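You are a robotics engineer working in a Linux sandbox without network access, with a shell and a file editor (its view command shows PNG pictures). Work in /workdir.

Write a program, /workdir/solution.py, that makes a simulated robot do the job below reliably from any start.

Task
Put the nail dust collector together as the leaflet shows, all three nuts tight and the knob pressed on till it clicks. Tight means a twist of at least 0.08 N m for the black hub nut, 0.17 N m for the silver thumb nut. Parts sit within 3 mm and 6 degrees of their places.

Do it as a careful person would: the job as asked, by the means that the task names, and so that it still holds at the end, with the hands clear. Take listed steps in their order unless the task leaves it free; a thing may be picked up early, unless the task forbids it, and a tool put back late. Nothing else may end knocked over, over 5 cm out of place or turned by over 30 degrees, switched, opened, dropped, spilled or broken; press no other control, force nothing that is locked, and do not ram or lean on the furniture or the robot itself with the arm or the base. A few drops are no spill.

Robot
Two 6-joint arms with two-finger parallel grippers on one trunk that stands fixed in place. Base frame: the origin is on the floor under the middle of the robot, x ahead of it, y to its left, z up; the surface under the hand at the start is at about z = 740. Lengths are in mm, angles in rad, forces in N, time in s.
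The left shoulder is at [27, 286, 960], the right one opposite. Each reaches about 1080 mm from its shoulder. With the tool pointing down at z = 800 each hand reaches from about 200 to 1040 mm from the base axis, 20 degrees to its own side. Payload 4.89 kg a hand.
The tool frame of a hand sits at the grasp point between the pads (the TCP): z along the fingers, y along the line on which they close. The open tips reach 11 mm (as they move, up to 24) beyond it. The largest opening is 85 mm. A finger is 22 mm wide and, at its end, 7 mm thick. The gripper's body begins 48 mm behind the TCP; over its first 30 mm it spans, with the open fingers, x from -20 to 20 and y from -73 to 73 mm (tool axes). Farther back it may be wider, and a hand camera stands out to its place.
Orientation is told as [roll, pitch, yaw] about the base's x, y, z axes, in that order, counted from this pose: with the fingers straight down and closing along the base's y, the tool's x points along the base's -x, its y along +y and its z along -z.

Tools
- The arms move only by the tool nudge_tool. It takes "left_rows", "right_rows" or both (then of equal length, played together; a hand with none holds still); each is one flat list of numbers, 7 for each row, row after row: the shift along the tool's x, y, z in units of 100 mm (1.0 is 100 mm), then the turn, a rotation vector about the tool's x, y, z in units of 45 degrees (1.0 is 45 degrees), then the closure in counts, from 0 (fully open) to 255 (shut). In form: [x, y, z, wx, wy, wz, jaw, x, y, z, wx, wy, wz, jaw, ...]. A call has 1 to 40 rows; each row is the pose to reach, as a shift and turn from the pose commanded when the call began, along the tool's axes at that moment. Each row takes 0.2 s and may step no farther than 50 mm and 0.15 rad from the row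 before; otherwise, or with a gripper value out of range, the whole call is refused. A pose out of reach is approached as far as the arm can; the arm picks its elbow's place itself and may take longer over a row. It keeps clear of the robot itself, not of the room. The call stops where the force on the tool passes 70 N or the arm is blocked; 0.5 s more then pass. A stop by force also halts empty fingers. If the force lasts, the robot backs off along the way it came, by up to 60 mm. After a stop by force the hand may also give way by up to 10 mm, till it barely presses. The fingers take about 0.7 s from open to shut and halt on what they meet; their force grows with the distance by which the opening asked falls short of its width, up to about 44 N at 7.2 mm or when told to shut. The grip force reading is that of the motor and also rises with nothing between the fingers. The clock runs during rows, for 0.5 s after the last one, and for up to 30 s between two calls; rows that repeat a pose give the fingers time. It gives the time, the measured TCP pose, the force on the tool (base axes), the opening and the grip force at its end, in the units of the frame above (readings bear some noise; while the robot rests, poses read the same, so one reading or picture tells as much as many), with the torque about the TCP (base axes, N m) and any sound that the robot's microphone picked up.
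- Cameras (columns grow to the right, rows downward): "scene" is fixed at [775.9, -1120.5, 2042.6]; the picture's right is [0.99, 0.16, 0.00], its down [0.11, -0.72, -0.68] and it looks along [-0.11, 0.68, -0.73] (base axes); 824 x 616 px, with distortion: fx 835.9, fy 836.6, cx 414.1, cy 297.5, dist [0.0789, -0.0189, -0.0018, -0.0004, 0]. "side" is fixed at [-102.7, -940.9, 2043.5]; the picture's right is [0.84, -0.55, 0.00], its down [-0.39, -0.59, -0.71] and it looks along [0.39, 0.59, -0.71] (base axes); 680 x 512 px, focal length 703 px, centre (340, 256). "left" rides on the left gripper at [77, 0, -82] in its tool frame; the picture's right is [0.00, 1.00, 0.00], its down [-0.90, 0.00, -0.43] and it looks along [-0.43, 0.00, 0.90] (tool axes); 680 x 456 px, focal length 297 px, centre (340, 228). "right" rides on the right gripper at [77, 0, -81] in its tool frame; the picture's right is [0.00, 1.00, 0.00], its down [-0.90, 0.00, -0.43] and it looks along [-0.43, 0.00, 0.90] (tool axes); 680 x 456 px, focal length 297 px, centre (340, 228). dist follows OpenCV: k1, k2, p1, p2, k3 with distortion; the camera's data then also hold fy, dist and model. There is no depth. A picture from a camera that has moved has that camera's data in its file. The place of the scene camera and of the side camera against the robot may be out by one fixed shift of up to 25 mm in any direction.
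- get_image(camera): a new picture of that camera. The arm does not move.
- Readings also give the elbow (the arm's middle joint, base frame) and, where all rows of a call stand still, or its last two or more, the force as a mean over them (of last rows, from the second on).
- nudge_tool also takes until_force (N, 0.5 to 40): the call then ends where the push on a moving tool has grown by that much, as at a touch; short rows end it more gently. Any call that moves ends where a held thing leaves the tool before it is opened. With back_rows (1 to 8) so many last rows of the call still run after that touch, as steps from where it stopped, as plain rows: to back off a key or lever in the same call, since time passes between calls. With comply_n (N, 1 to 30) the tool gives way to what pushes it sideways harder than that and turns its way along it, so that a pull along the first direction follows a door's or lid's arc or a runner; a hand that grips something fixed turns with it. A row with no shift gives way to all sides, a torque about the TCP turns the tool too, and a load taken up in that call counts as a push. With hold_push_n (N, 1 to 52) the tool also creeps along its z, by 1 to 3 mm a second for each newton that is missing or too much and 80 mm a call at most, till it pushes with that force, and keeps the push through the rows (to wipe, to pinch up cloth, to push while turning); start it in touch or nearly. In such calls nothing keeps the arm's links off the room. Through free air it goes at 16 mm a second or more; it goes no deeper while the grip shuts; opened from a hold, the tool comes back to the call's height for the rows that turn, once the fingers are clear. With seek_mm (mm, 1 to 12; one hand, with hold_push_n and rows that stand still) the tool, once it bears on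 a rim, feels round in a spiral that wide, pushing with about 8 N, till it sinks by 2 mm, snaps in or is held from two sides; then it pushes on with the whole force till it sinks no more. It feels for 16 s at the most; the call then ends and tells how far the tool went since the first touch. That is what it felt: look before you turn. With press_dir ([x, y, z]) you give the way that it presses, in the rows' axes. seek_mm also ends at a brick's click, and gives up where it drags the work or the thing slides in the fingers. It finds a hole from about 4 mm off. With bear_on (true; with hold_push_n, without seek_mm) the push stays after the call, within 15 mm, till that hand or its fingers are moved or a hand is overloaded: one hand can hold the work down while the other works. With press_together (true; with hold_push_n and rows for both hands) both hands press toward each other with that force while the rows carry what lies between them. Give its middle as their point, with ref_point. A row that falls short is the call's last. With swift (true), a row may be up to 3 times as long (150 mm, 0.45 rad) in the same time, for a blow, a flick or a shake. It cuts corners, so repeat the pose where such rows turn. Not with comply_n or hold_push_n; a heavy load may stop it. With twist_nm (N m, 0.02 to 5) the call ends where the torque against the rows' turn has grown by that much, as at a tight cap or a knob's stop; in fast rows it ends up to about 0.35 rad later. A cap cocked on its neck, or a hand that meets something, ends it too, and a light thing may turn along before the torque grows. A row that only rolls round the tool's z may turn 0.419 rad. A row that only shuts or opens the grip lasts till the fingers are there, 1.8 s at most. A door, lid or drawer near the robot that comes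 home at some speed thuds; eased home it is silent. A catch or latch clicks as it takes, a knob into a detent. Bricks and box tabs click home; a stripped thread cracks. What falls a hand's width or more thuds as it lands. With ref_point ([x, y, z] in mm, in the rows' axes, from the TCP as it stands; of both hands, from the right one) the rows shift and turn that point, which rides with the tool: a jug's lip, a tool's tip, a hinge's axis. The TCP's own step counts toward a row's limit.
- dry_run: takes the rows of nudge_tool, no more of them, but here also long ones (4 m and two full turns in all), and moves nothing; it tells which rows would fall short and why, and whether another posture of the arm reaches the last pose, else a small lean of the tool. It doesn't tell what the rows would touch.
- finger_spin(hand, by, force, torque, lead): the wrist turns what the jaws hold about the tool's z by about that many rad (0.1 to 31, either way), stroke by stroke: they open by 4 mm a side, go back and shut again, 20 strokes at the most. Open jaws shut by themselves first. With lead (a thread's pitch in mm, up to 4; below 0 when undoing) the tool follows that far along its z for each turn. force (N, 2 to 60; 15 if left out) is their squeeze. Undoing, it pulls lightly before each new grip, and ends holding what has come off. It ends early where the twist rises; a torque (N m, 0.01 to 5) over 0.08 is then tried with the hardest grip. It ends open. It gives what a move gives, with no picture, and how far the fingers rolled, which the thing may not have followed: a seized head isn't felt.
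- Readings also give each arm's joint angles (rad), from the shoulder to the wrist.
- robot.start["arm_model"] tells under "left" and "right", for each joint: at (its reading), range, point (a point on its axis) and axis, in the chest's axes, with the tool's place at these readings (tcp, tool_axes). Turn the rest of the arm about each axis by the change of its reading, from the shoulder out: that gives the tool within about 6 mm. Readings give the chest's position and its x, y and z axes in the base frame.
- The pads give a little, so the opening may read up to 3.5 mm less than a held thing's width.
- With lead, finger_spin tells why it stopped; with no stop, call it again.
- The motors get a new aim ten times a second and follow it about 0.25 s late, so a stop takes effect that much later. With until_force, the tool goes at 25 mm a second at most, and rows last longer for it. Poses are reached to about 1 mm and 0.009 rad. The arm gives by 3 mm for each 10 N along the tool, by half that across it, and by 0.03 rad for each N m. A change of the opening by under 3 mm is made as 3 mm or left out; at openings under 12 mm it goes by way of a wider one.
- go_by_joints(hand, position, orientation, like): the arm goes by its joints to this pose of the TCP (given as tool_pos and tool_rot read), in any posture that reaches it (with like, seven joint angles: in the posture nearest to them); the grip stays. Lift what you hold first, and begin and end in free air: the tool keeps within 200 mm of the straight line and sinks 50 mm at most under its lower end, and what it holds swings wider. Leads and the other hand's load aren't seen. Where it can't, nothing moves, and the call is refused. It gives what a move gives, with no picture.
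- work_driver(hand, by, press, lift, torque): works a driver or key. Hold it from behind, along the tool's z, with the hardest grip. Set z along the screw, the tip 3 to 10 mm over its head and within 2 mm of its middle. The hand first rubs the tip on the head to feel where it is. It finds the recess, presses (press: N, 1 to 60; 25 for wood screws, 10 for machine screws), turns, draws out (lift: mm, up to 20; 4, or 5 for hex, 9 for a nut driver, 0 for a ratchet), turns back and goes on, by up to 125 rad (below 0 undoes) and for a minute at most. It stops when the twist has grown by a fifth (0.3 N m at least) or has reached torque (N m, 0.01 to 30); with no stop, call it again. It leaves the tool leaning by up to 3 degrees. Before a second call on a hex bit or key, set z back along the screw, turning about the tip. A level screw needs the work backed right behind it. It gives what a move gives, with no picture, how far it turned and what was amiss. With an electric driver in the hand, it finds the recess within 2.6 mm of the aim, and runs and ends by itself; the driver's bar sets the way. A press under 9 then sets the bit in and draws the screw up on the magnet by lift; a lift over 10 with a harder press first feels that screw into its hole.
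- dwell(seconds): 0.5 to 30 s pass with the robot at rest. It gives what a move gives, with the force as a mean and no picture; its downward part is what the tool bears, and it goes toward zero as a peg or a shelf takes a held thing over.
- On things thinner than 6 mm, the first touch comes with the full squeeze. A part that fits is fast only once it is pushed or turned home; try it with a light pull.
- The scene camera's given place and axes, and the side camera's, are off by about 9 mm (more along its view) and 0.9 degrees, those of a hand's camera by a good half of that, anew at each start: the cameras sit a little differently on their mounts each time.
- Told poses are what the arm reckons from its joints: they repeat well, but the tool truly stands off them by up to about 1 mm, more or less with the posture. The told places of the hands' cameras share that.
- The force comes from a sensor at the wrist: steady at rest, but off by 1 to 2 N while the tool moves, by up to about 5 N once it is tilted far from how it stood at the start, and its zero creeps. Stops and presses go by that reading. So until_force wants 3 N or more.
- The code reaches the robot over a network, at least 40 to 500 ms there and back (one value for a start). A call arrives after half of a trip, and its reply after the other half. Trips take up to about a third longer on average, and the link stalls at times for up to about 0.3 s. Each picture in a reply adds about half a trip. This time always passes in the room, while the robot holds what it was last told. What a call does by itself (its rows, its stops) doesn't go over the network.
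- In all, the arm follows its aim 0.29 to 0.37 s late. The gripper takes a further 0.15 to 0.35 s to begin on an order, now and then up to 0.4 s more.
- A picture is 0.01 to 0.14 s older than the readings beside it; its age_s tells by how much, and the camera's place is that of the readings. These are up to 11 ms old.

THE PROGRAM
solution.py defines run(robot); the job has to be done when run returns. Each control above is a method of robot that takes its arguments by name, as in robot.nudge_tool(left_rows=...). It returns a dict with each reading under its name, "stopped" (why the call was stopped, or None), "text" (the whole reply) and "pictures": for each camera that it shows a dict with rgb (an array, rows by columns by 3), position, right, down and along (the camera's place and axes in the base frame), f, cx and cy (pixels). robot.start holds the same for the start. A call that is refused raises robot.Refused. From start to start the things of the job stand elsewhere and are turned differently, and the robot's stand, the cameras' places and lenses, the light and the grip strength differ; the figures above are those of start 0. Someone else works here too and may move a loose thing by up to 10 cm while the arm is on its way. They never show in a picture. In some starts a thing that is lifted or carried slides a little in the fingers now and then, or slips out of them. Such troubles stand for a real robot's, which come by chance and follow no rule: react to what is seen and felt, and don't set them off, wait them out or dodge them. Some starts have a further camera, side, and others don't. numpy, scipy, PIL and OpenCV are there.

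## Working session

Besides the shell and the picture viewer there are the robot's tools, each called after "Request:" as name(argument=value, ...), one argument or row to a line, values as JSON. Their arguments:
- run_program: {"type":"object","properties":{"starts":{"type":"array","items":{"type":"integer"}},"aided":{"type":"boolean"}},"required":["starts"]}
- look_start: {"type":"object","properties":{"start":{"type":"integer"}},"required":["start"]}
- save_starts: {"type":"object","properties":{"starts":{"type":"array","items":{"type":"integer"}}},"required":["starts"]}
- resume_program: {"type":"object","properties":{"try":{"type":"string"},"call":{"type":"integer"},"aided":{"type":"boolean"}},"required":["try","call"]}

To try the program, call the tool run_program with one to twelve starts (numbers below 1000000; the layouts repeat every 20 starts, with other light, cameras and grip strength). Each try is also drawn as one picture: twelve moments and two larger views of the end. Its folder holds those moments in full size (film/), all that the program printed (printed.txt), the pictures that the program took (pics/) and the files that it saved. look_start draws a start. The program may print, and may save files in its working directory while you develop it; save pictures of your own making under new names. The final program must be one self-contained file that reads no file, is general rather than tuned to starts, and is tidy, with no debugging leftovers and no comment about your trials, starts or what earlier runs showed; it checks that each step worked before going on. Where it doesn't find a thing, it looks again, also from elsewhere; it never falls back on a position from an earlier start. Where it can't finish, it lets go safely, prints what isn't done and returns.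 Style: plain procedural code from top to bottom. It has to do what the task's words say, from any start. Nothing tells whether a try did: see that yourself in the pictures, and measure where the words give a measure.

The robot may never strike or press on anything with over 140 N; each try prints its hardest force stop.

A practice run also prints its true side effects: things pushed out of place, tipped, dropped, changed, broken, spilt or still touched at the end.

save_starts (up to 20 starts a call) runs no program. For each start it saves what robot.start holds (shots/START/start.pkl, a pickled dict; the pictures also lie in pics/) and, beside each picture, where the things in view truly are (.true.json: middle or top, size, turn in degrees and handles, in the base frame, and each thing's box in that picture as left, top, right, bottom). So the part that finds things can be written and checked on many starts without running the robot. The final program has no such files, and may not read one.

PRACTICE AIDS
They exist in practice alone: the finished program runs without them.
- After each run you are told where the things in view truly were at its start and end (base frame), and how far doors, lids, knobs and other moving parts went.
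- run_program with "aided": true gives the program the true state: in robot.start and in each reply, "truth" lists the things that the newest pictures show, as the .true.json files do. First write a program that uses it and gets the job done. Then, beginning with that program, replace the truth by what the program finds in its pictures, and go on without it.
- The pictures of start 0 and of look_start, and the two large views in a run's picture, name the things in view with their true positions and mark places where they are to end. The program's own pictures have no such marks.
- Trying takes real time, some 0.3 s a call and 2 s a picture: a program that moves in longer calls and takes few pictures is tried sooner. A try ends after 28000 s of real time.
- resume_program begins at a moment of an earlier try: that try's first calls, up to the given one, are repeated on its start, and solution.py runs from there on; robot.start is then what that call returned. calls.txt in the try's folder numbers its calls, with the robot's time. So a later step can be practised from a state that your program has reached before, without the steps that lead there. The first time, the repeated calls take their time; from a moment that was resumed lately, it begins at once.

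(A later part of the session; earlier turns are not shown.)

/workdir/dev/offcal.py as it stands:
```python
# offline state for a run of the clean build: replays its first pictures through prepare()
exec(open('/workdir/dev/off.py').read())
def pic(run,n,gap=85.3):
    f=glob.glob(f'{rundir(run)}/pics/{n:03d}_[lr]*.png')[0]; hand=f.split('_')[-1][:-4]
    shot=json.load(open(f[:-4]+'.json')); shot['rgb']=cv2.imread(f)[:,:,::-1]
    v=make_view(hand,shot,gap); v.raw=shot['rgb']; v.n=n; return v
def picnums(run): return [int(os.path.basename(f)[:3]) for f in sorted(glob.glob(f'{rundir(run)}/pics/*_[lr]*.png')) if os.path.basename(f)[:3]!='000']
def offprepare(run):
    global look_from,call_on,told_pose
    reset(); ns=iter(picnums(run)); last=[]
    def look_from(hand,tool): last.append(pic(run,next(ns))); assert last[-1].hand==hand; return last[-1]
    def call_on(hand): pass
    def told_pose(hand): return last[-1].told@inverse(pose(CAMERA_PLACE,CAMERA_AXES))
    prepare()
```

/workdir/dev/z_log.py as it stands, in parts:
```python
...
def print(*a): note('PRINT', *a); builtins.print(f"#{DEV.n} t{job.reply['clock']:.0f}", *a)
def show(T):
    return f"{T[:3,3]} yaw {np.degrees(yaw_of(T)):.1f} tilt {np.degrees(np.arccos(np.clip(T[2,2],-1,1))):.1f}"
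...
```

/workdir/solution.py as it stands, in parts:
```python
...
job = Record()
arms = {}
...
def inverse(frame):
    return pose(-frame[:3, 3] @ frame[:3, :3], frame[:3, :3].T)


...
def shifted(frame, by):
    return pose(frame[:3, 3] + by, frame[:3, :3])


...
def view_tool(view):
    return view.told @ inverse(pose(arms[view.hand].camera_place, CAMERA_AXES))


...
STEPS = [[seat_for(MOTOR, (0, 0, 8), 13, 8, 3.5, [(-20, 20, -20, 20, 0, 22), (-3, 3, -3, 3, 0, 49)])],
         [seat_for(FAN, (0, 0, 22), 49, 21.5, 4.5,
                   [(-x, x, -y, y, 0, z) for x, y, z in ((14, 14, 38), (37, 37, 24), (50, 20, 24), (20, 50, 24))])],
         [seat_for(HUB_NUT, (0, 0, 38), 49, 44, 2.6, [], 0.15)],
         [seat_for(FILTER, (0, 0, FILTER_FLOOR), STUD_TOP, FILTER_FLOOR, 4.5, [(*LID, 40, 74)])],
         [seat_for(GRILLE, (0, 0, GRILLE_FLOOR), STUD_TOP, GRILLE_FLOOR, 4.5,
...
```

View /tmp/s1.png

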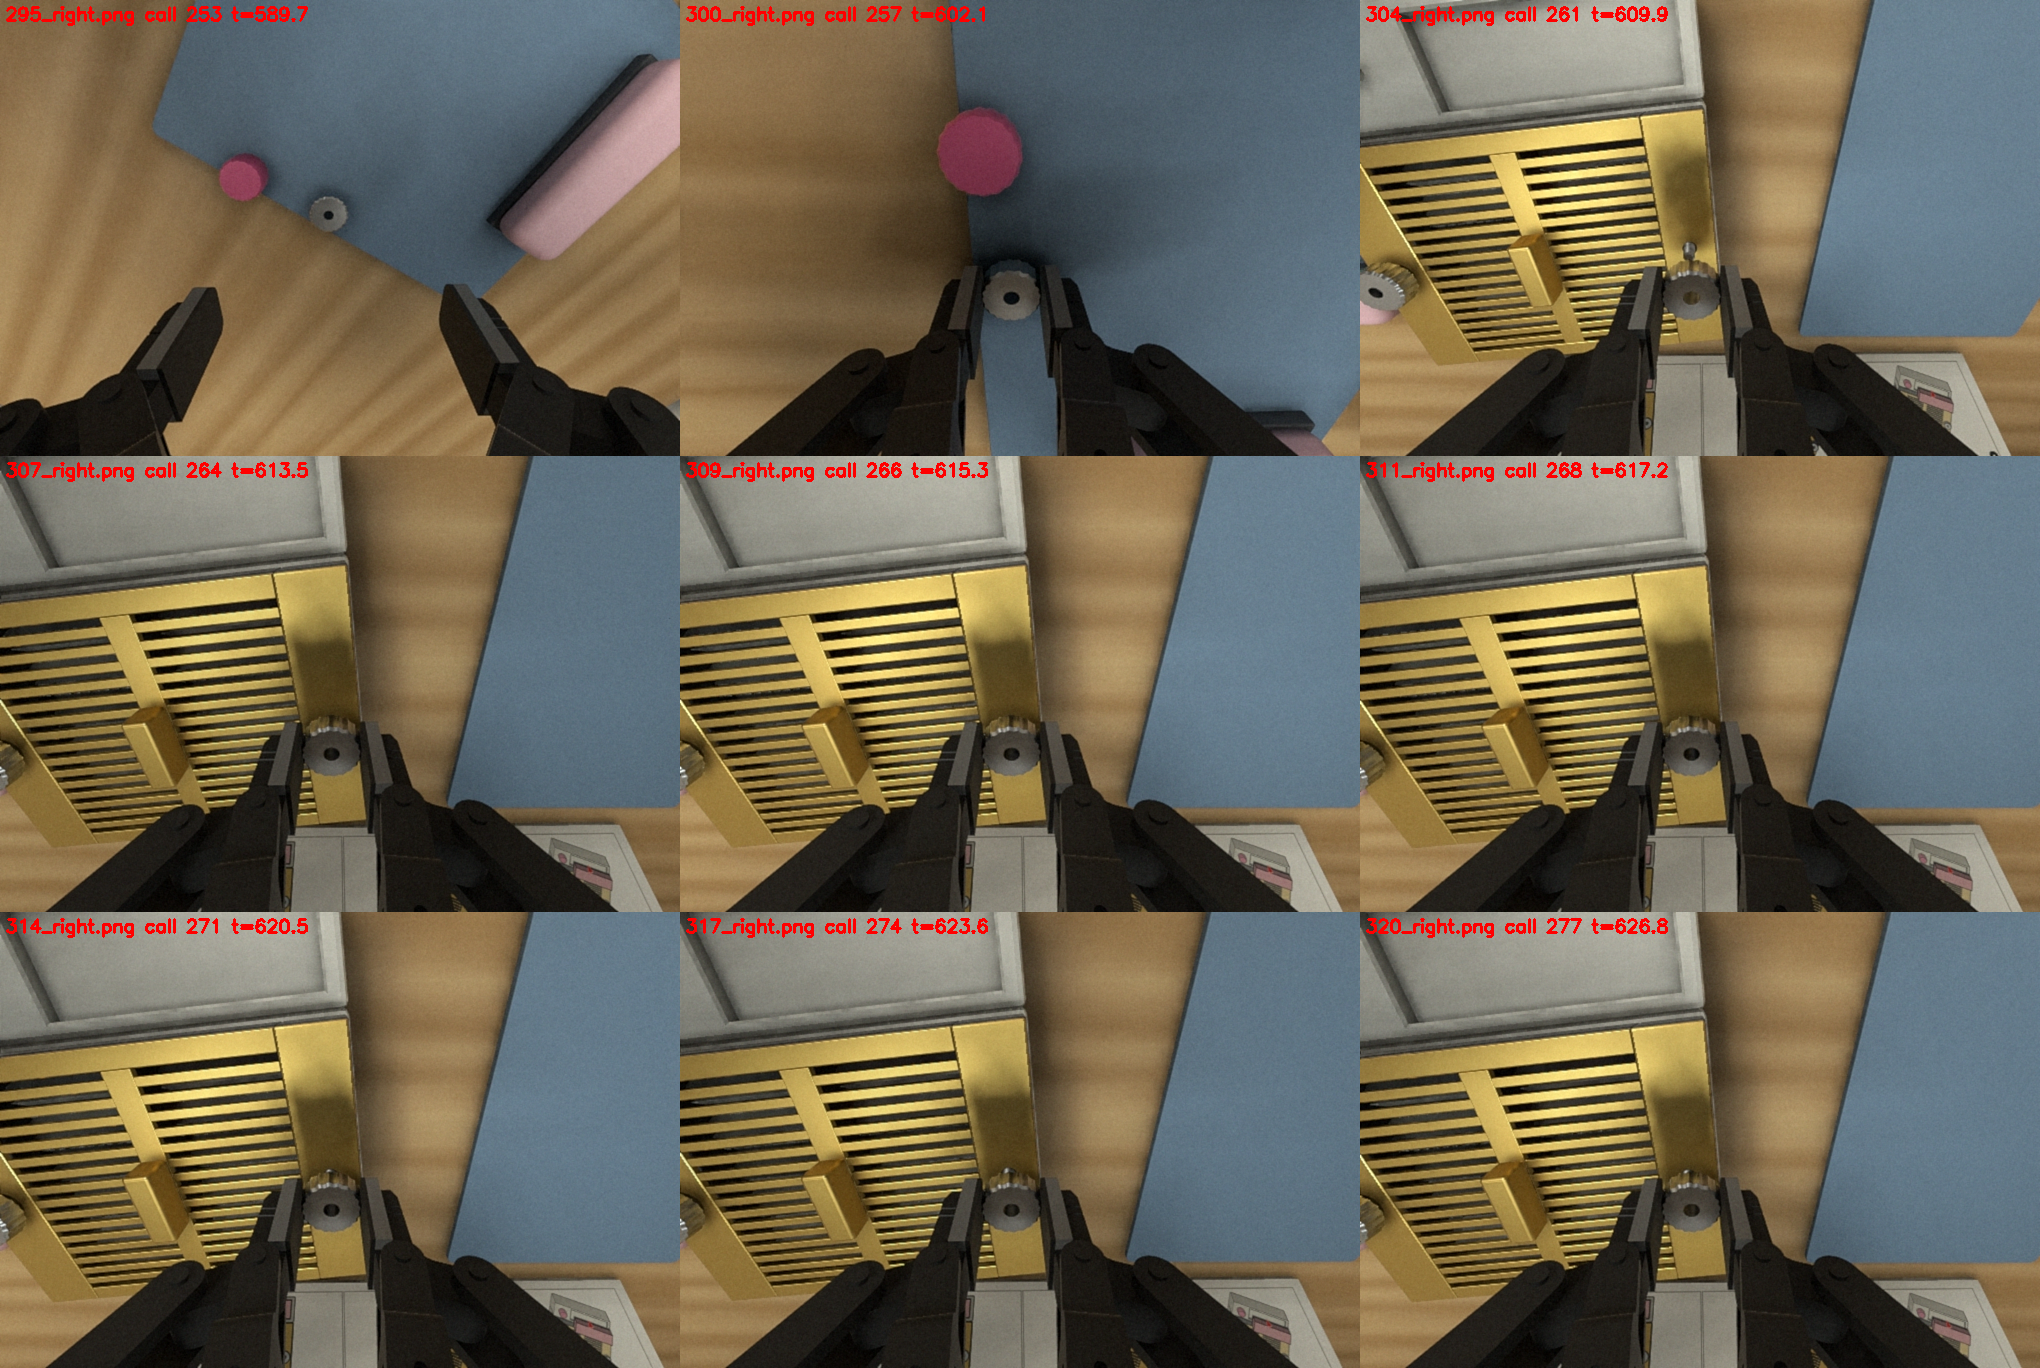

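View /tmp/s2.png

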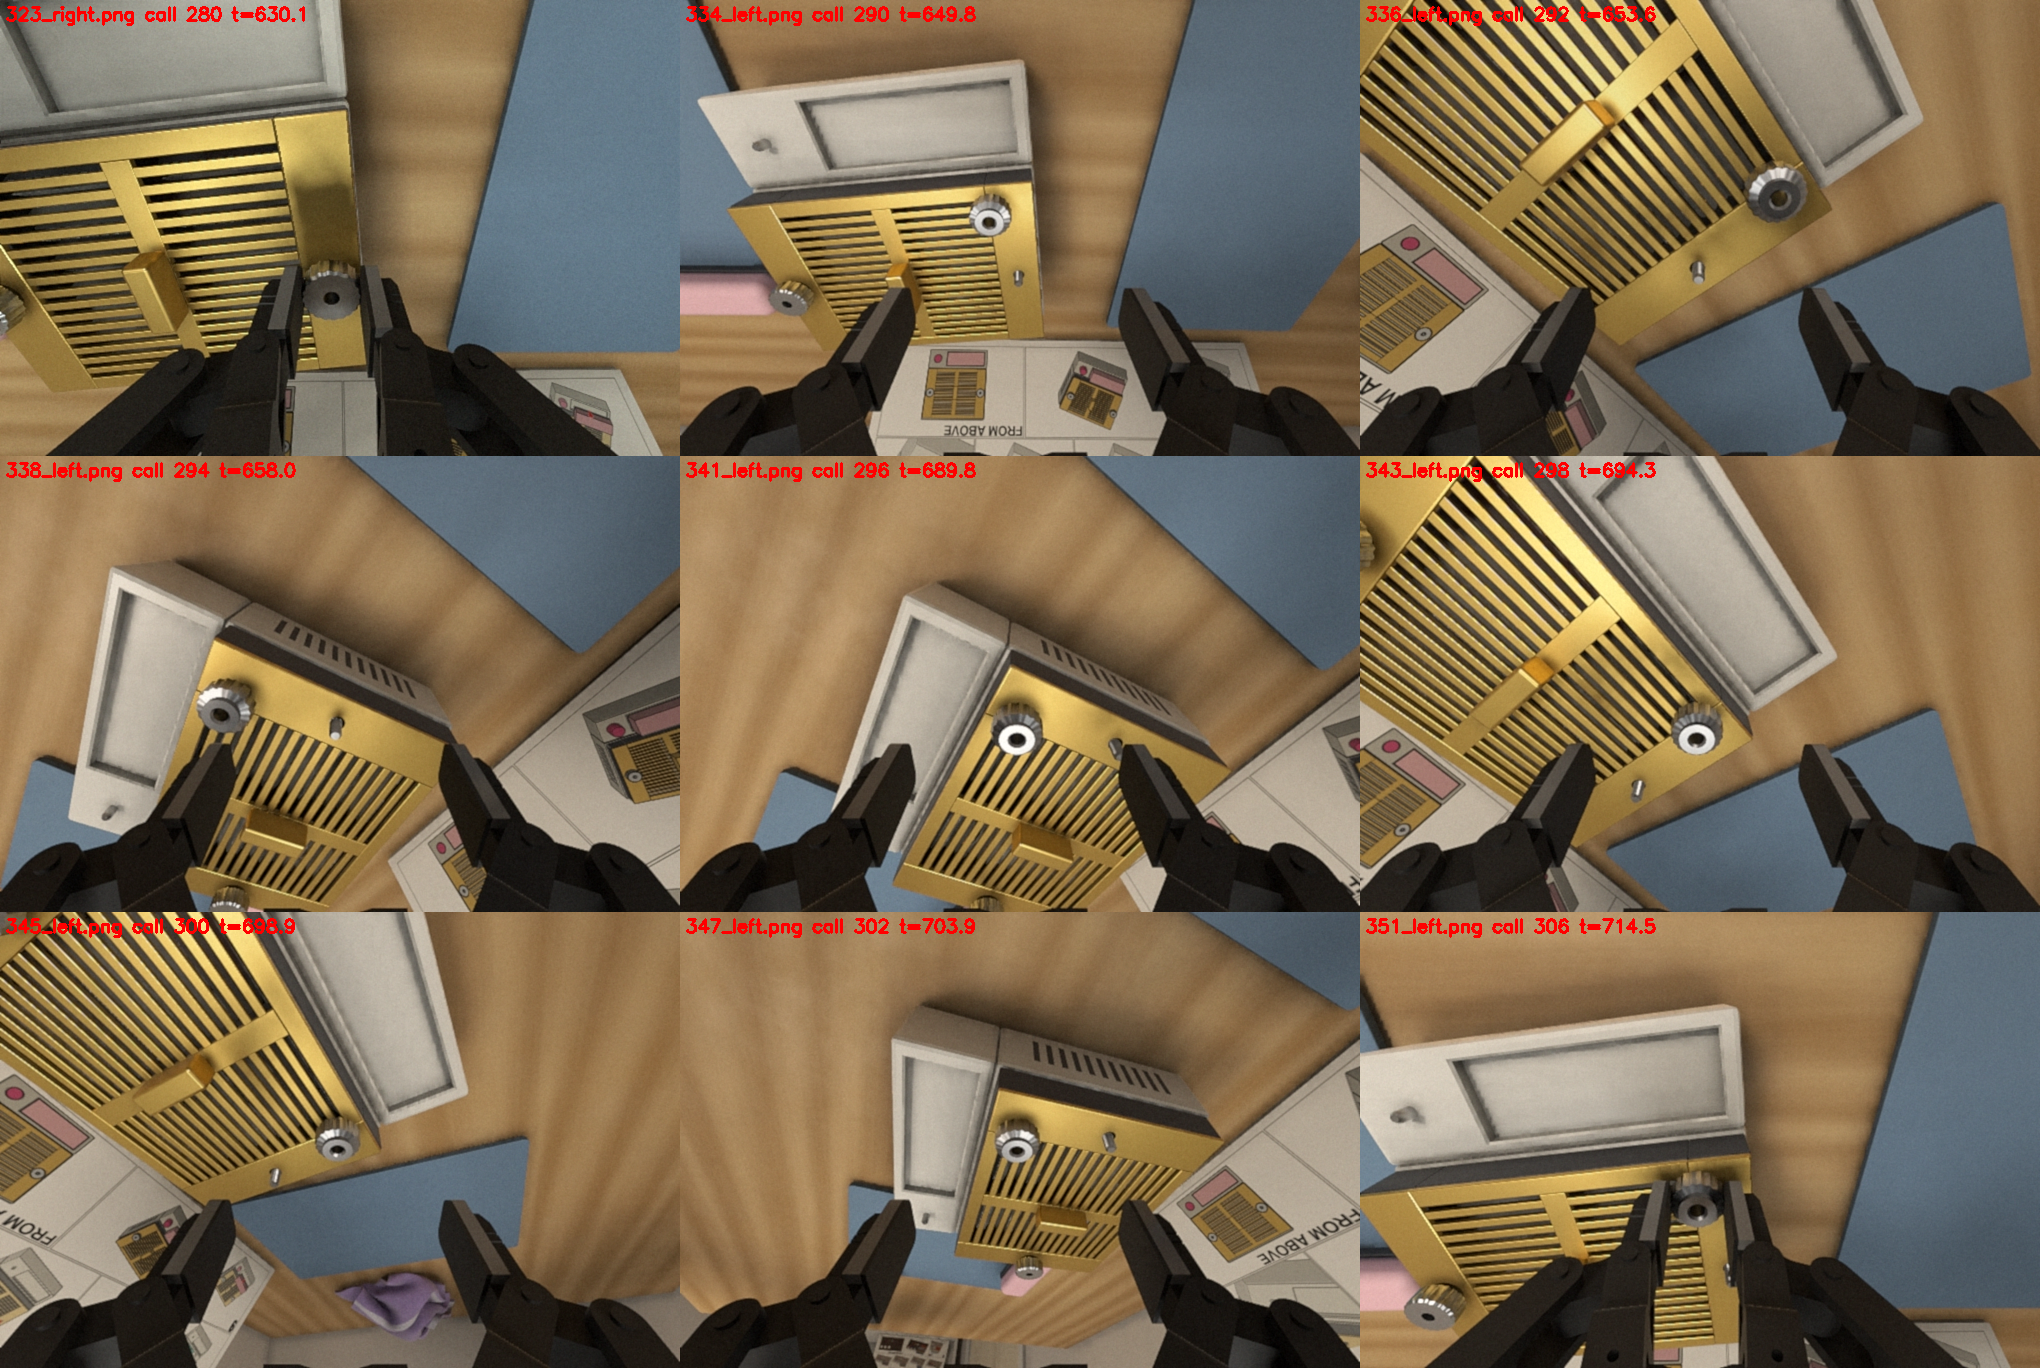

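```bash
cd /workdir && sed -n 1,330p solution.py
```

```text
"""Puts the nail dust collector together in the order of its leaflet.

Poses are 4 x 4 matrices in the base frame (mm).  A part's frame has its origin in the middle
of its underside; the housing's lies under the middle of the fan well, x along the two studs.
"""
from types import SimpleNamespace as Record

import cv2
import numpy as np
from scipy.optimize import least_squares
from scipy.spatial.transform import Rotation

UP = np.array([0.0, 0.0, 1.0])
TOOL_DOWN = np.diag([-1.0, 1.0, -1.0])
CAMERA_AXES = np.array([[0.0, -0.90283, -0.43], [1.0, 0.0, 0.0], [0.0, -0.43, 0.90283]])
CAMERA_PLACE = np.array([77.05, 0.0, -81.7])
OPEN = 86.0
SHUT = 0.0
REACH = 805.0
SWING = 2.2
CLEAR = 104.0

job = Record()
arms = {}


class Trouble(Exception):
    """A go at a step that went wrong."""


class HousingMoved(Trouble):
    def __str__(self):
        return "the housing is not where it was"


class Slipped(Trouble):
    def __str__(self):
        return "it slipped out of the fingers"


class Blocked(Trouble):
    def __str__(self):
        return "it would not go in"


class Lost(Trouble):
    """A part that no picture shows, or that the fingers cannot get at."""


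# ---------------------------------------------------------------- poses

def pose(place=(0, 0, 0), axes=None):
    result = np.eye(4)
    result[:3, 3] = place
    if axes is not None:
        result[:3, :3] = axes
    return result


def turn(vector):
    return Rotation.from_rotvec(vector).as_matrix()


def turn_of(axes):
    return Rotation.from_matrix(axes[:3, :3]).as_rotvec()


def flat(place, yaw=0.0):
    return pose(place, turn(UP * yaw))


def inverse(frame):
    return pose(-frame[:3, 3] @ frame[:3, :3], frame[:3, :3].T)


def apply(frame, points):
    return np.asarray(points, float) @ frame[:3, :3].T + frame[:3, 3]


def shifted(frame, by):
    return pose(frame[:3, 3] + by, frame[:3, :3])


def at_height(frame, z):
    return shifted(frame, UP * (z - frame[2, 3]))


def wrap(angle, period=2 * np.pi):
    return (angle + period / 2) % period - period / 2


def yaw_of(frame):
    """Heading of a part or of a tool, taken from its y axis."""
    return np.arctan2(-frame[0, 1], frame[1, 1])


def tilt_of(frame):
    return np.arccos(np.clip(frame[2, 2], -1, 1))


def tool_axes(yaw, pitch=0.0):
    return turn(UP * yaw) @ turn([0, pitch, 0]) @ TOOL_DOWN


# ---------------------------------------------------------------- the arms

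def send(control, **arguments):
    """Makes a call and keeps its readings."""
    job.reply = getattr(job.robot, control)(**arguments)
    job.heard += str(job.reply.get("heard") or "")
    return job.reply


def reading(hand, name):
    return np.array(job.reply[f"{hand}_{name}"], float)


def told_pose(hand):
    axes = Rotation.from_euler("xyz", reading(hand, "tool_rot")).as_matrix()
    return pose(reading(hand, "tool_pos"), axes @ TOOL_DOWN)


def tool_pose(hand):
    """The tool's pose, in the frame that this hand's camera measures in."""
    return shifted(told_pose(hand), arms[hand].bias)


def counts(gap):
    return float(np.clip(round((86.5 - gap) / 0.34), 0, 255)) if gap < OPEN else 0.0


def tip_depth(gap):
    """How far the finger tips reach beyond the TCP at this opening."""
    return np.sqrt(57.15 ** 2 - (gap / 2 - 5.8) ** 2) - 33.5


def between(start, goal, share):
    """A pose on the way; the heading never passes through the wrist's stop at half a turn."""
    yaw0, yaw1 = yaw_of(start), yaw_of(goal)
    rest0, rest1 = turn(-UP * yaw0) @ start[:3, :3], turn(-UP * yaw1) @ goal[:3, :3]
    axes = turn(UP * (yaw0 + share * (yaw1 - yaw0))) @ turn(share * turn_of(rest1 @ rest0.T)) @ rest0
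    return pose(start[:3, 3] + share * (goal[:3, 3] - start[:3, 3]), axes)


def leg(start, goal, step, angle_step):
    middle = between(start, goal, 0.5)
    angle = sum(np.linalg.norm(turn_of(inverse(a) @ b)) for a, b in ((start, middle), (middle, goal)))
    count = int(max(1, np.ceil(np.linalg.norm(goal[:3, 3] - start[:3, 3]) / step), np.ceil(angle / angle_step)))
    return [between(start, goal, (i + 1) / count) for i in range(count)]


def move(hand, *goals, gap=None, step=45.0, rest=0, **options):
    """Takes the tool through these poses.  Tells whether a touch that was asked for ended it."""
    arm = arms[hand]
    arm.gap = arm.gap if gap is None else gap
    poses = [arm.aim]
    for goal in goals:
        poses += leg(poses[-1], goal, step, 0.135)
    poses = poses[1:] + poses[-1:] * rest
    while poses:
        rows, start = [], arm.aim
        while poses and len(rows) < 40 * 7 and (not rows or np.linalg.norm(rows[-4:-1]) < 3.2):
            arm.aim, poses = poses[0], poses[1:]
            change = inverse(start) @ arm.aim
            rows += [*(change[:3, 3] / 100), *(turn_of(change) / (np.pi / 4)), counts(arm.gap)]
        reply = send("nudge_tool", **{f"{hand}_rows": [round(float(x), 6) for x in rows]}, **options)
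        if "as much as was asked" in (reply["stopped"] or ""):
            way = arm.aim[:3, 3] - start[:3, 3]
            arm.aim = shifted(arm.aim, way * (way @ (tool_pose(hand) - arm.aim)[:3, 3]) / max(way @ way, 1e-9))
            arm.doubt[2, 2] += 2.0
            return True
        if reply["stopped"] or "out of reach" in reply["text"]:
            reset_aim(hand)
            if "left the tool" in (reply["stopped"] or ""):
                raise Slipped
            raise Trouble(reply["stopped"] or "a pose is out of reach")
    return False


def reset_aim(hand):
    """After a stop, the commanded pose is only known to lie near the measured one."""
    arm = arms[hand]
    arm.aim, arm.doubt = tool_pose(hand), np.diag([1.0] * 3 + [0.012] * 3) ** 2
    arm.rested = arm.aim[:3, 3]


def refine_aim(hand):
    """Rows count from the commanded pose, so a Kalman filter keeps track of it whenever the hand rests in free air."""
    arm, tool = arms[hand], tool_pose(hand)
    lever = np.eye(6)
    lever[:3, 3:] = np.cross(np.eye(3), arm.aim[:3, 3] - arm.rested).T
    doubt = lever @ arm.doubt @ lever.T + np.diag([0.12] * 3 + [0.0003] * 3) ** 2
    gain = doubt @ np.linalg.inv(doubt + np.diag([0.3] * 3 + [0.005] * 3) ** 2)
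    change = gain @ np.r_[(tool - arm.aim)[:3, 3], turn_of(tool @ inverse(arm.aim))]
    arm.aim = pose(arm.aim[:3, 3] + change[:3], turn(change[3:]) @ arm.aim[:3, :3])
    arm.doubt, arm.rested = doubt - gain @ doubt, arm.aim[:3, 3]


def lower(hand, z, force=6, step=5.0):
    """Goes straight down to this height, or to a touch.  Tells whether it touched."""
    return move(hand, at_height(arms[hand].aim, z), step=step, until_force=force)


def travel(hand, goal, gap=None, step=45.0):
    """Goes to a pose in free air, no lower than either end, and comes to rest there."""
    arm = arms[hand]
    rise = goal[2, 3] - arm.aim[2, 3]
    move(hand, *[within_reach(hand, at_height(arm.aim, goal[2, 3]))] * int(rise > 20), goal, gap=gap, step=step, rest=1)
    refine_aim(hand)


def set_gap(hand, gap):
    move(hand, arms[hand].aim, gap=gap)
    return float(reading(hand, "finger_gap"))


def wrist_of(tool):
    return tool[:3, 3] - 242 * tool[:3, 2]


def stretch(hand, tool):
    """How far the arm's two long links must reach for this pose of the tool."""
    arm = arms[hand]
    wrist = wrist_of(tool) - arm.shoulder
    bearing = np.arctan2(wrist[1], wrist[0]) + arm.side * np.arcsin(min(1, 134 / np.hypot(*wrist[:2])))
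    across = np.array([-np.sin(bearing), np.cos(bearing), 0])
    link = np.cross(tool[:3, 2], across)
    return np.linalg.norm(wrist + arm.side * 134 * across - 100 * link / np.linalg.norm(link))


def overstep(tool):
    """How far the hand or the wrist stands beyond the left end of the work place, where the wall comes near."""
    end = 420 if job.housing is None else middle_of(HOUSING, job.housing)[1] + 500
    return max(tool[1, 3], wrist_of(tool)[1]) - end


def allowed(hand, tool):
    return stretch(hand, tool) < REACH and overstep(tool) <= 0


def within_reach(hand, tool):
    """The allowed pose nearest to this one."""
    tool = shifted(tool, [0, -max(0, overstep(tool)), 0])
    inward = (arms[hand].shoulder - tool[:3, 3]) * [1, 1, 0]
    while stretch(hand, tool) > REACH:
        tool = shifted(tool, 3 * inward / np.linalg.norm(inward))
    return tool


def reaches(hand, place):
    return allowed(hand, pose([*place[:2], job.table + CLEAR + 35], TOOL_DOWN))


def park(hand):
    travel(hand, within_reach(hand, pose([450, 480 * arms[hand].side, job.table + 210], TOOL_DOWN)))
    arms[hand].parked = True


def call_on(hand):
    """Gets the other arm out of the way of this one."""
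    for other in arms:
        if other != hand and not arms[other].parked:
            park(other)
    arms[hand].parked = False


# ---------------------------------------------------------------- pictures

def make_view(hand, shot, gap):
    left, _, right = np.linalg.svd(np.array([shot["right"], shot["down"], shot["along"]], float).T)
    rgb = np.asarray(shot["rgb"], np.float32)
    smooth = cv2.GaussianBlur(rgb, (0, 0), 0.7)
    view = Record(hand=hand, told=pose(shot["position"], left @ right), rgb=smooth, gap=gap, focal=shot["f"],
                  centre=np.array([shot["cx"], shot["cy"]]) - 0.5, fields={}, matches={})
    view.covered = cover(view, [apply(view_tool(view), hull) for hull in gripper_hulls(gap)])
    return view


def look(hand):
    shot = job.robot.get_image(camera=hand)["pictures"][hand]
    return make_view(hand, shot, float(reading(hand, "finger_gap")))


def view_camera(view):
    return view.told @ arms[view.hand].mount


def view_tool(view):
    return view.told @ inverse(pose(arms[view.hand].camera_place, CAMERA_AXES))


def project(view, points):
    local = apply(inverse(view_camera(view)), points)
    return local[..., :2] / np.maximum(local[..., 2:], 1.0) * view.focal + view.centre


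def box_corners(x0, x1, y0, y1, z0, z1):
    return np.array([(x, y, z) for x in (x0, x1) for y in (y0, y1) for z in (z0, z1)], float)


def gripper_hulls(gap):
    """Convex pieces of the gripper in the tool frame."""
    half, tip = gap / 2, tip_depth(gap)
    finger = [box_corners(-11, 11, half, half + 7.5, tip - 38, tip),
              box_corners(-8, 8, half, half + 14, tip - 45, tip - 6),
              np.vstack([box_corners(-15, 15, half - 1, half + 33, tip - 56, tip - 40),
                         box_corners(-20, 20, 5, 66, -75, -62)])]
    return finger + [hull * [1, -1, 1] for hull in finger] + [box_corners(-20, 20, -35, 35, -75, -48)]


def cover(view, hulls, margin=3):
    """The part of the picture that these convex bodies hide."""
    mask = np.zeros(view.rgb.shape[:2], np.uint8)
    for hull in hulls:
        outline = np.clip(project(view, hull), -5000, 5000).astype(np.int32)
        cv2.fillConvexPoly(mask, cv2.convexHull(outline), 1)
    return cv2.dilate(mask, np.ones((2 * margin + 1,) * 2, np.uint8)) > 0


def in_sight(view, pixels):
    limit = np.array(view.covered.shape[::-1]) - 4
    inside = ((pixels > 3) & (pixels < limit)).all(-1)
    index = np.clip(pixels + 0.5, 0, limit).astype(int)
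    return inside & ~view.covered[index[..., 1], index[..., 0]]


def sample(image, pixels):
    pixels = pixels.astype(np.float32)
    return cv2.remap(image, pixels[..., 0], pixels[..., 1], cv2.INTER_LINEAR, borderMode=cv2.BORDER_REPLICATE)
```

```bash
cd /workdir && grep -n "STEPS\b" solution.py | head; sed -n '/^def make_seat/,/^STEPS/p' solution.py | head -60; grep -n "RETRIES" solution.py; sed -n '/^STEPS/,/^$/p' solution.py; sed -n 1440,1604p solution.py
```

```text
1543:STEPS = [[seat_for(MOTOR, (0, 0, 8), 13, 8, 3.5, [(-20, 20, -20, 20, 0, 22), (-3, 3, -3, 3, 0, 49)])],
1841:        for seats in STEPS:
1845:        print(f"Stopped: {trouble}.  Not done: " + ", ".join(seats[0].part.name for seats in STEPS[len(job.taken):]))
1554:RETRIES = [(0.0, 0.0)] + [(radius * np.cos(a), radius * np.sin(a)) for radius, count in ((0.9, 6), (1.8, 10))
1611:    for x, y in RETRIES:
STEPS = [[seat_for(MOTOR, (0, 0, 8), 13, 8, 3.5, [(-20, 20, -20, 20, 0, 22), (-3, 3, -3, 3, 0, 49)])],
         [seat_for(FAN, (0, 0, 22), 49, 21.5, 4.5,
                   [(-x, x, -y, y, 0, z) for x, y, z in ((14, 14, 38), (37, 37, 24), (50, 20, 24), (20, 50, 24))])],
         [seat_for(HUB_NUT, (0, 0, 38), 49, 44, 2.6, [], 0.15)],
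         [seat_for(FILTER, (0, 0, FILTER_FLOOR), STUD_TOP, FILTER_FLOOR, 4.5, [(*LID, 40, 74)])],
         [seat_for(GRILLE, (0, 0, GRILLE_FLOOR), STUD_TOP, GRILLE_FLOOR, 4.5,
                   [(*LID, 40, 77), (-5, 5, -18, 18, 40, 92)])],
         *[[seat_for(THUMB_NUT, (x, 0, 77), STUD_TOP, 83, 2.6, [(x - 12, x + 12, -12, 12, 60, 91)], 0.26)
            for x in (-STUD_X, STUD_X)]] * 2,
         [seat_for(KNOB, (*STEM, 53.5), STEM_TOP, 55, 4.0, [(53, 80, -111, -85, RIM, 71)])],
         [seat_for(PAD, (-24.25, -98.3, 47), RIM, 47, 4.3, [(-84, 35, -118, -79, 40, 79.5)])]]
RETRIES = [(0.0, 0.0)] + [(radius * np.cos(a), radius * np.sin(a)) for radius, count in ((0.9, 6), (1.8, 10))
                          for a in np.arange(count) * 2 * np.pi / count]

        move(hand, held.tool, step=4)
        raise Trouble("it does not come free")
    job.misses.pop()
    job.emptied.append(frame[:3, 3])
    job.held = held
    lift_clear(25)


def lift_clear(step):
    hand = job.held.hand
    move(hand, within_reach(hand, at_height(arms[hand].aim, max(arms[hand].aim[2, 3], carrying_height()))), step=step)


def still_held():
    return reading(job.held.hand, "finger_gap") > job.held.width - 7


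def let_go(hand, gap):
    """Opens the fingers and takes the hand straight up, clear of everything."""
    set_gap(hand, gap)
    job.held = None
    rise(hand)


def rise(hand):
    aim = arms[hand].aim
    top = max(aim[2, 3], job.table + CLEAR + 24)
    move(hand, drawn_up(aim, min(20, top - aim[2, 3])), step=10)
    move(hand, within_reach(hand, at_height(arms[hand].aim, top)), step=30)


def put_down(tool, gap):
    """Sets the held part down with the tool at about this pose, and opens to this gap."""
    held = job.held
    hand, above = held.hand, at_height(tool, max(carrying_height(), tool[2, 3] + 10))
    travel(hand, within_reach(hand, above), step=25)
    move(hand, shifted(above, UP * -2))
    lower(hand, tool[2, 3] - 10, 4)
    job.left_at = tool_pose(hand) @ held.seat
    let_go(hand, gap)


def room_on_table(hands):
    """The tool's pose that stands the held part, as upright as may be, on a bare place that all these hands reach."""
    held, part = job.held, job.held.part
    views, bare = held.views + list(job.surveys.values()), ~EVERYWHERE
    for view in views:
        pixels, ground = level_pixels(view, job.table), bareness(view) if part.size > 100 else likeness(view, WOOD)
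        bare |= (sample(ground, pixels) > 0.1) & in_sight(view, pixels)
    room, more_room = (disc_mean(bare, EVERYWHERE, part.size + margin) for margin in (25 * (part.size < 100), 60))
    wanted = (room > 0.96) & (AREA[..., 0] > 430) & (AREA[..., 0] < 720)
    wanted &= apart(AREA, middle_of(HOUSING, job.housing)) > 150 + part.size
    spots = AREA[::8, ::8][wanted[::8, ::8]]
    costs = (apart(AREA, held.tool[:3, 3]) / 25 + 60 * (1 - more_room))[::8, ::8][wanted[::8, ::8]]
    lowest = (apply(held.seat, part.hull) @ held.down[2]).min()
    middle = held.down @ middle_of(part, held.seat)
    options = [(pose([*(spot - middle[:2]), job.table - lowest], held.down), cost)
               for spot, cost in zip(spots, costs) if all(reaches(hand, spot + [25, 0]) for hand in hands)]
    options = [(tool, cost) for tool, cost in options
               if allowed(held.hand, at_height(tool, carrying_height())) and wrist_of(tool)[0] > 320]
    if not options:
        return None
    tools, costs = zip(*options)
    blocked = obstruction([shifted(tool, UP * 5) for tool in tools], [held.width + PLAY] * len(tools), views)
    return tools[int(np.argmin(blocked + costs))]


def over_housing(part, frame):
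    return terrain(apply(frame, part.hull)[:, :2]).any()


def put_back():
    """Sets the held part down again where it was taken, or on the table if it lay on the housing and there is room."""
    held = job.held
    lift_clear(8)
    room = room_on_table([held.hand]) if over_housing(held.part, held.frame) else None
    put_down(held.tool if room is None else room, held.gap if room is None else held.width + PLAY)


def recover():
    """After a trouble: puts back what is held, and gets the working hand clear."""
    if job.held and still_held():
        try:
            put_back()
        except Trouble as trouble:
            print(f"{job.held.part.name}: {trouble}")
    if job.held:
        job.left_at = tool_pose(job.held.hand) @ job.held.seat
    for hand in arms:
        if not arms[hand].parked and arms[hand].gap < OPEN:
            let_go(hand, min(OPEN, max(arms[hand].gap, reading(hand, "finger_gap") + 9)))


# ---------------------------------------------------------------- fitting
# A seat: the part's final place in the housing's frame, the height of its underside as it first meets its
# peg or recess, the height to which it then slips, and by how much the hand may stop short of that.
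# bulk: boxes round the fitted part.  torque: what a nut is tightened to.

def seat_for(part, place, entry, rest, short, bulk, torque=0.0):
    return Record(part=part, place=np.array(place, float), entry=entry, rest=rest, short=short, bulk=bulk,
                  torque=torque)


STEPS = [[seat_for(MOTOR, (0, 0, 8), 13, 8, 3.5, [(-20, 20, -20, 20, 0, 22), (-3, 3, -3, 3, 0, 49)])],
         [seat_for(FAN, (0, 0, 22), 49, 21.5, 4.5,
                   [(-x, x, -y, y, 0, z) for x, y, z in ((14, 14, 38), (37, 37, 24), (50, 20, 24), (20, 50, 24))])],
         [seat_for(HUB_NUT, (0, 0, 38), 49, 44, 2.6, [], 0.15)],
         [seat_for(FILTER, (0, 0, FILTER_FLOOR), STUD_TOP, FILTER_FLOOR, 4.5, [(*LID, 40, 74)])],
         [seat_for(GRILLE, (0, 0, GRILLE_FLOOR), STUD_TOP, GRILLE_FLOOR, 4.5,
                   [(*LID, 40, 77), (-5, 5, -18, 18, 40, 92)])],
         *[[seat_for(THUMB_NUT, (x, 0, 77), STUD_TOP, 83, 2.6, [(x - 12, x + 12, -12, 12, 60, 91)], 0.26)
            for x in (-STUD_X, STUD_X)]] * 2,
         [seat_for(KNOB, (*STEM, 53.5), STEM_TOP, 55, 4.0, [(53, 80, -111, -85, RIM, 71)])],
         [seat_for(PAD, (-24.25, -98.3, 47), RIM, 47, 4.3, [(-84, 35, -118, -79, 40, 79.5)])]]
RETRIES = [(0.0, 0.0)] + [(radius * np.cos(a), radius * np.sin(a)) for radius, count in ((0.9, 6), (1.8, 10))
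                          for a in np.arange(count) * 2 * np.pi / count]


def seat_pose(seat, z=None):
    """Where the part belongs.  The fan and its nut follow the motor's shaft."""
    place = seat.place + (job.shaft if seat.part in (FAN, HUB_NUT) else 0)
    return job.housing @ pose([*place[:2], seat.place[2] if z is None else z])


def placing_pose(seat, held, z):
    """The tool's pose that has the held part over its seat at this height, with the wrist turned least."""
    part = seat.part
    tool = seat_pose(seat, z) @ inverse(held)
    if part is KNOB:
        # The fingers shut along the filter's side, for there is no room between it and the knob.
        change = wrap(yaw_of(job.housing) + np.pi / 2, np.pi) - yaw_of(tool)
    else:
        change = (wrap(yaw_of(tool), part.period) if part.period else 0) - yaw_of(tool)
    return seat_pose(seat, z) @ flat((0, 0, 0), change) @ inverse(held)


def follow_held(view):
    """Measures how far the held part has slid up or down in the fingers, and marks what it hides of the picture."""
    held, tool = job.held, view_tool(view)
    rises = np.arange(-10, 8, 0.4)
    scores = edge_scores(held.part.edges, tool @ held.seen, [view], np.outer(rises, UP), 1.0, 1)
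    if scores.max() > max(0.2, scores[abs(rises) < 1.3].max() + 0.05):
        slid = rises[scores.argmax()] * tool[2, :3]
        held.seen, held.seat = shifted(held.seen, slid), shifted(held.seat, slid)
    view.covered |= cover(view, [apply(tool @ held.seat, held.part.hull)], 6)


def hover(seat, z, step):
    """Holds the part over its seat, and measures both."""
    held = job.held
    travel(held.hand, placing_pose(seat, held.seat, z), step=step)
    view = look(held.hand)
    if not still_held():
        raise Slipped
    follow_held(view)
    if held.part not in BULKY:
        follow_housing([view])


def way_left(seat):
    """How far the held part still stands over the height to which it should slip."""
    return (tool_pose(job.held.hand) - placing_pose(seat, job.held.seat, seat.rest))[2, 3]


def insert(seat):
```

```bash
cd /workdir && cat dev/off.py; cat dev/build.sh; cat dev/final.sh; ls dev; sed -n '/^THUMB_NUT/,/^$/p' solution.py | head -40
```

```text
import pickle,json,sys,glob,time,os,re
for f in sorted(glob.glob('/workdir/dev/[a-y]_*.py')): exec(compile(open(f).read(),f,'exec'))
sys.path.insert(0,'/workdir/dev')
from mont import mont
np.set_printoptions(precision=2, suppress=True, linewidth=220, legacy='1.25')
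cv2.setNumThreads(1)
PARTS={p.name:p for p in (HOUSING,MOTOR,FAN,HUB_NUT,FILTER,GRILLE,THUMB_NUT,KNOB,PAD)}
NAMES={'collector housing':HOUSING,'fan motor':MOTOR,'fan wheel':FAN,'black hub nut':HUB_NUT,'pleated filter':FILTER,'grille':GRILLE,'silver thumb nut':THUMB_NUT,'speed knob':KNOB,'wrist pad':PAD}
def reset():
    job.taken=[];job.table=740.;job.surveys={};job.shaft=np.zeros(3);job.emptied=[];job.misses=[];job.dead_ends=[];job.left_at=job.held=job.housing=None
    for h,s in (('left',1),('right',-1)): arms[h]=Record(bias=np.zeros(3),gap=OPEN,mount=np.eye(4),camera_place=CAMERA_PLACE,aim=np.eye(4),balance=None,side=s,shoulder=np.array([60,420.*s,960]))
reset()
def show(T): return f"{T[:3,3]} yaw {np.degrees(yaw_of(T)):.1f} tilt {np.degrees(np.arccos(np.clip(T[2,2],-1,1))):.1f}"
def trace(what,T,s): print(what,show(T),f'{s:.2f}')
def rundir(run): return run if os.path.isdir(run) else sorted(glob.glob(f'/workdir/runs/*{run}'))[-1]
def load(run,n,state=True):
    d=pickle.load(open(f'{rundir(run)}/v{n:03d}.pkl','rb'))
    if state:
        reset()
        for h,a in d['arms'].items(): vars(arms[h]).update(a)
        j=dict(d.get('job') or dict(fitted=d['fitted']))
        j['taken']=[min((x for st in STEPS for x in st if x.part.name==n_),key=lambda x:apart(x.place,p)) for n_,p in j.get('taken',[])]; j['surveys']={}
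        if j.get('held'): j['held']=Record(**dict(j['held'],part=PARTS[j['held']['part']]))
        vars(job).update(j)
    shot=dict(d['shot'],rgb=cv2.imdecode(d['shot']['rgb'],1)[:,:,::-1])
    v=make_view(d['hand'],shot,d['gap']); v.raw=shot['rgb']; v.d=d; v.n=n; return v
def overlay(v,items,zoom=3,pad=30,crop=True,gain=1.0,hide=None):
    im=cv2.resize(np.clip(v.raw[:,:,::-1]*gain,0,255).astype(np.uint8),None,fx=zoom,fy=zoom,interpolation=cv2.INTER_CUBIC); allp=[]
    for model,T in items:
        pts,px,nr,sh=seen_edges(model,T,v)
        if len(px)<2: continue
        o,c=find_edges(v,px,nr,sh,2)
        for p,oo,cc in zip(px,o,c):
            q=(p+.5)*zoom-.5; cv2.circle(im,(int(q[0]*16),int(q[1]*16)),int(16*max(1,zoom/3)),(0,255,0) if abs(oo)<.9 and cc>4 else (0,0,255),-1,16,4)
        allp.append(px)
    if crop and allp:
        a=np.vstack(allp); lo=np.maximum(a.min(0)-pad,0)*zoom; hi=(a.max(0)+pad)*zoom
        im=im[int(lo[1]):int(hi[1]),int(lo[0]):int(hi[0])]
    return np.ascontiguousarray(im[::-1,::-1])
def logviews(run):
    out=[];tag='survey';k=0
    for l in open(f'{rundir(run)}/log.txt'):
        if l.startswith('CLOSE'): tag=l.strip()[6:];k=0
        elif l.startswith('calib'): tag='calib'
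        elif ' look ' in l:
            n=int(l.split()[0][1:]); out.append((n,tag,k)); k+=1
    return out
#!/bin/bash
cd /workdir; cat dev/a_core.py dev/b_find.py dev/c_look.py dev/d_handle.py dev/z_log.py $@ > solution.py; python3 -c "import ast;ast.parse(open('solution.py').read())"; wc -l solution.py
#!/bin/bash
# the program without the practice log
cd /workdir; cat dev/a_core.py dev/b_find.py dev/c_look.py dev/d_handle.py | grep -v "trace(" > solution.py
python3 -c "import ast;ast.parse(open('solution.py').read())" && wc -l solution.py
G.pkl
a_core.py
b_find.py
ba.py
ba2.py
build.sh
c_look.py
cand_021.py
cand_022.py
cases.pkl
cases.py
cases2.py
chk.py
d_handle.py
ed.py
exp1.py
exp2.py
exp3.py
final.sh
fing.py
geo.py
geo2.py
k.sh
left0.pkl
lib0.py
m1.png
m2.png
m3.png
mkresume.py
mont.py
names.py
o1.py
off.py
offcal.py
old1
pl.sh
reach.py
safe_014.py
sc0.png
sc10.png
summ.py
t1.py
t10.py
t11.py
t12.py
t13.py
t14.py
t15.py
t16.py
t17.py
t18.py
t19.py
t2.py
t20.py
t21.py
t22.py
t23.py
t24.py
t25.py
t26.py
t27.py
t28.py
t29.py
t3.py
t30.py
t31.py
t32.py
t33.py
t34.py
t35.py
t36.py
t37.py
t38.py
t39.py
t4.py
t40.py
t41.py
t42.py
t43.py
t44.py
t45.py
t46.py
t5.py
t6.py
t7.py
t8.py
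t9.py
v.py
x0.npy
z_log.py
zz_drop.py
zz_resume.py
THUMB_NUT = define("thumb nut", thumb_nut_edges, (0.04, -0.04, 0.085, -1.2, 2.0), 13.5, (13.0, 0.8), 0.0,
                   rings((8, 0), (12.3, 4), (12.3, 14)), 24.6, 14.0, 9.0)
KNOB = define("knob", knob_edges, (0.72, 0.33, 0.2, -1.6, 2.0), 15.0, (15.0, 0.9), 0.0,
              rings((13, 0), (13, 17)), 26.0, 17.0, 11.0)
PAD = define("pad", pad_edges, (0.2, 0.04, 0.07, -0.5, 2.0), 63.0, (28.0, 0.45), np.pi,
             slab(59.5, 19.5, 0, 33), 39.0, 33.0, 12.0)
# The fan is handled as a round part, but is sought by its blades.
WHOLE_FAN = Record(**dict(vars(FAN), edges=fan_edges, period=2 * np.pi / 7))
PALE = (MOTOR, THUMB_NUT)
BULKY = (FILTER, GRILLE, PAD)
```

```bash
cd /workdir && grep -n "STUD_TOP\s*=\|STUD_X\s*=\|STUD_TOP,.*=" solution.py | head; cat > dev/t47.py <<'E'
exec(open('/workdir/dev/offcal.py').read())
run='022_start240'
offprepare(run)
print('table',job.table,show(job.housing),{h:arms[h].bias for h in arms})
job.taken=[STEPS[k][0] for k in range(5)]
ns=picnums(run)
print(ns)
for n in (228,231,243,247,304,307,309,311,314,317,320,323,426,460):
    v=pic(run,n,22.0 if n in (243,247,304,307,309,311,314,317,320,323,426) else 85.3)
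    t=shifted(view_tool(v),arms[v.hand].bias*0)
    print(n,v.hand,show(t@np.diag([-1,1,-1,1.])),'local',(inverse(job.housing)@t)[:3,3])
E
python3 dev/t47.py; sed -n 175,235p runs/022_start240/calls.txt | tr '\n' ';' | sed 's/nudge_tool/n/g'
```

```text
428:STUD_X = 78.7
429:STUD_TOP = 88.0
calibrated left [673.33  44.74 740.67] yaw -84.2 tilt 0.0 0.93
calibrated right [673.73  43.89 740.41] yaw -84.2 tilt 0.0 0.94
table 740.5392941925086 [673.73  43.89 740.54] yaw -84.2 tilt 0.0 {'left': array([ 0., -0.,  0.]), 'right': array([ 0., -0., -0.])}
[3, 7, 11, 14, 16, 19, 23, 25, 28, 30, 33, 35, 38, 44, 49, 51, 60, 62, 65, 67, 70, 80, 82, 85, 87, 89, 94, 99, 101, 109, 112, 114, 116, 119, 124, 128, 131, 168, 170, 173, 176, 178, 180, 182, 187, 191, 199, 201, 203, 206, 208, 210, 212, 217, 221, 228, 231, 234, 236, 238, 243, 247, 287, 289, 291, 293, 295, 300, 304, 307, 309, 311, 314, 317, 320, 323, 334, 336, 338, 341, 343, 345, 347, 351, 362, 364, 366, 368, 371, 373, 375, 379, 390, 392, 394, 396, 398, 403, 413, 415, 417, 422, 426, 460, 462, 465, 467, 469, 473, 477, 494, 496, 498, 500, 502, 504, 506, 512, 517, 524, 526]
228 left [673.98  45.04 856.09] yaw 57.4 tilt 0.1 local [ -1.12   0.37 115.55]
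231 left [673.43  44.96 856.54] yaw -57.1 tilt 0.2 local [ -1.1   -0.18 116.  ]
243 right [ 653.91 -354.13  768.16] yaw -0.4 tilt 0.0 local [393.94 -60.2   27.62]
247 right [681.51 -33.45 874.26] yaw -0.0 tilt 0.0 local [ 77.73  -0.12 133.72]
304 right [665.22 122.58 874.06] yaw -0.0 tilt 0.2 local [-79.15  -0.46 133.52]
307 right [666.6  122.03 855.05] yaw -0.0 tilt 0.1 local [-78.46   0.87 114.51]
309 right [666.52 122.13 855.06] yaw -0.0 tilt 0.1 local [-78.56   0.79 114.52]
311 right [666.43 122.03 854.87] yaw -0.0 tilt 0.2 local [-78.47   0.7  114.33]
314 right [667.11 121.69 855.35] yaw -0.0 tilt 0.1 local [-78.07   1.34 114.81]
317 right [667.3  122.62 856.15] yaw -0.0 tilt 0.1 local [-78.98   1.62 115.61]
320 right [666.72 123.12 855.86] yaw -0.0 tilt 0.1 local [-79.54   1.09 115.32]
323 right [666.24 121.93 854.58] yaw -0.0 tilt 0.1 local [-78.4    0.49 114.04]
426 left [665.56 121.69 874.2 ] yaw 0.0 tilt 0.2 local [-78.23  -0.21 133.66]
460 left [665.08 122.9  856.87] yaw 59.0 tilt 0.1 local [-79.49  -0.57 116.33]
175 393.0 s get_image;176 397.2 s n;177 397.4 s get_image;178 400.4 s n;179 405.1 s n;180 406.8 s n;181 407.1 s get_image;182 408.7 s n;183 410.4 s n;184 414.1 s n;185 414.3 s get_image;186 415.9 s n;187 418.4 s n;188 419.9 s n;189 421.2 s n;190 422.3 s n;191 424.8 s n;192 425.0 s get_image;193 429.2 s n;194 429.4 s get_image;195 434.4 s n;196 436.5 s n;197 436.6 s get_image;198 440.2 s n;199 440.4 s get_image;200 444.6 s n;201 444.9 s get_image;202 449.9 s n;203 454.8 s n;204 456.5 s n;205 456.7 s get_image;206 458.3 s n;207 460.0 s n;208 463.7 s n;209 463.9 s get_image;210 465.6 s n;211 467.4 s n;212 468.9 s n;213 470.0 s n;214 473.6 s n;215 478.9 s n;216 484.9 s n;217 488.4 s n;218 493.5 s n;219 498.0 s n;220 503.8 s n;221 507.3 s n;222 512.0 s n;223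 515.9 s n;224 521.5 s n;225 525.0 s n;226 530.1 s n;227 533.5 s n;228 538.8 s n;229 544.2 s n;230 550.0 s n;231 554.0 s n;232 556.9 s n;233 558.4 s n;234 559.6 s n;235 560.7 s n;
```

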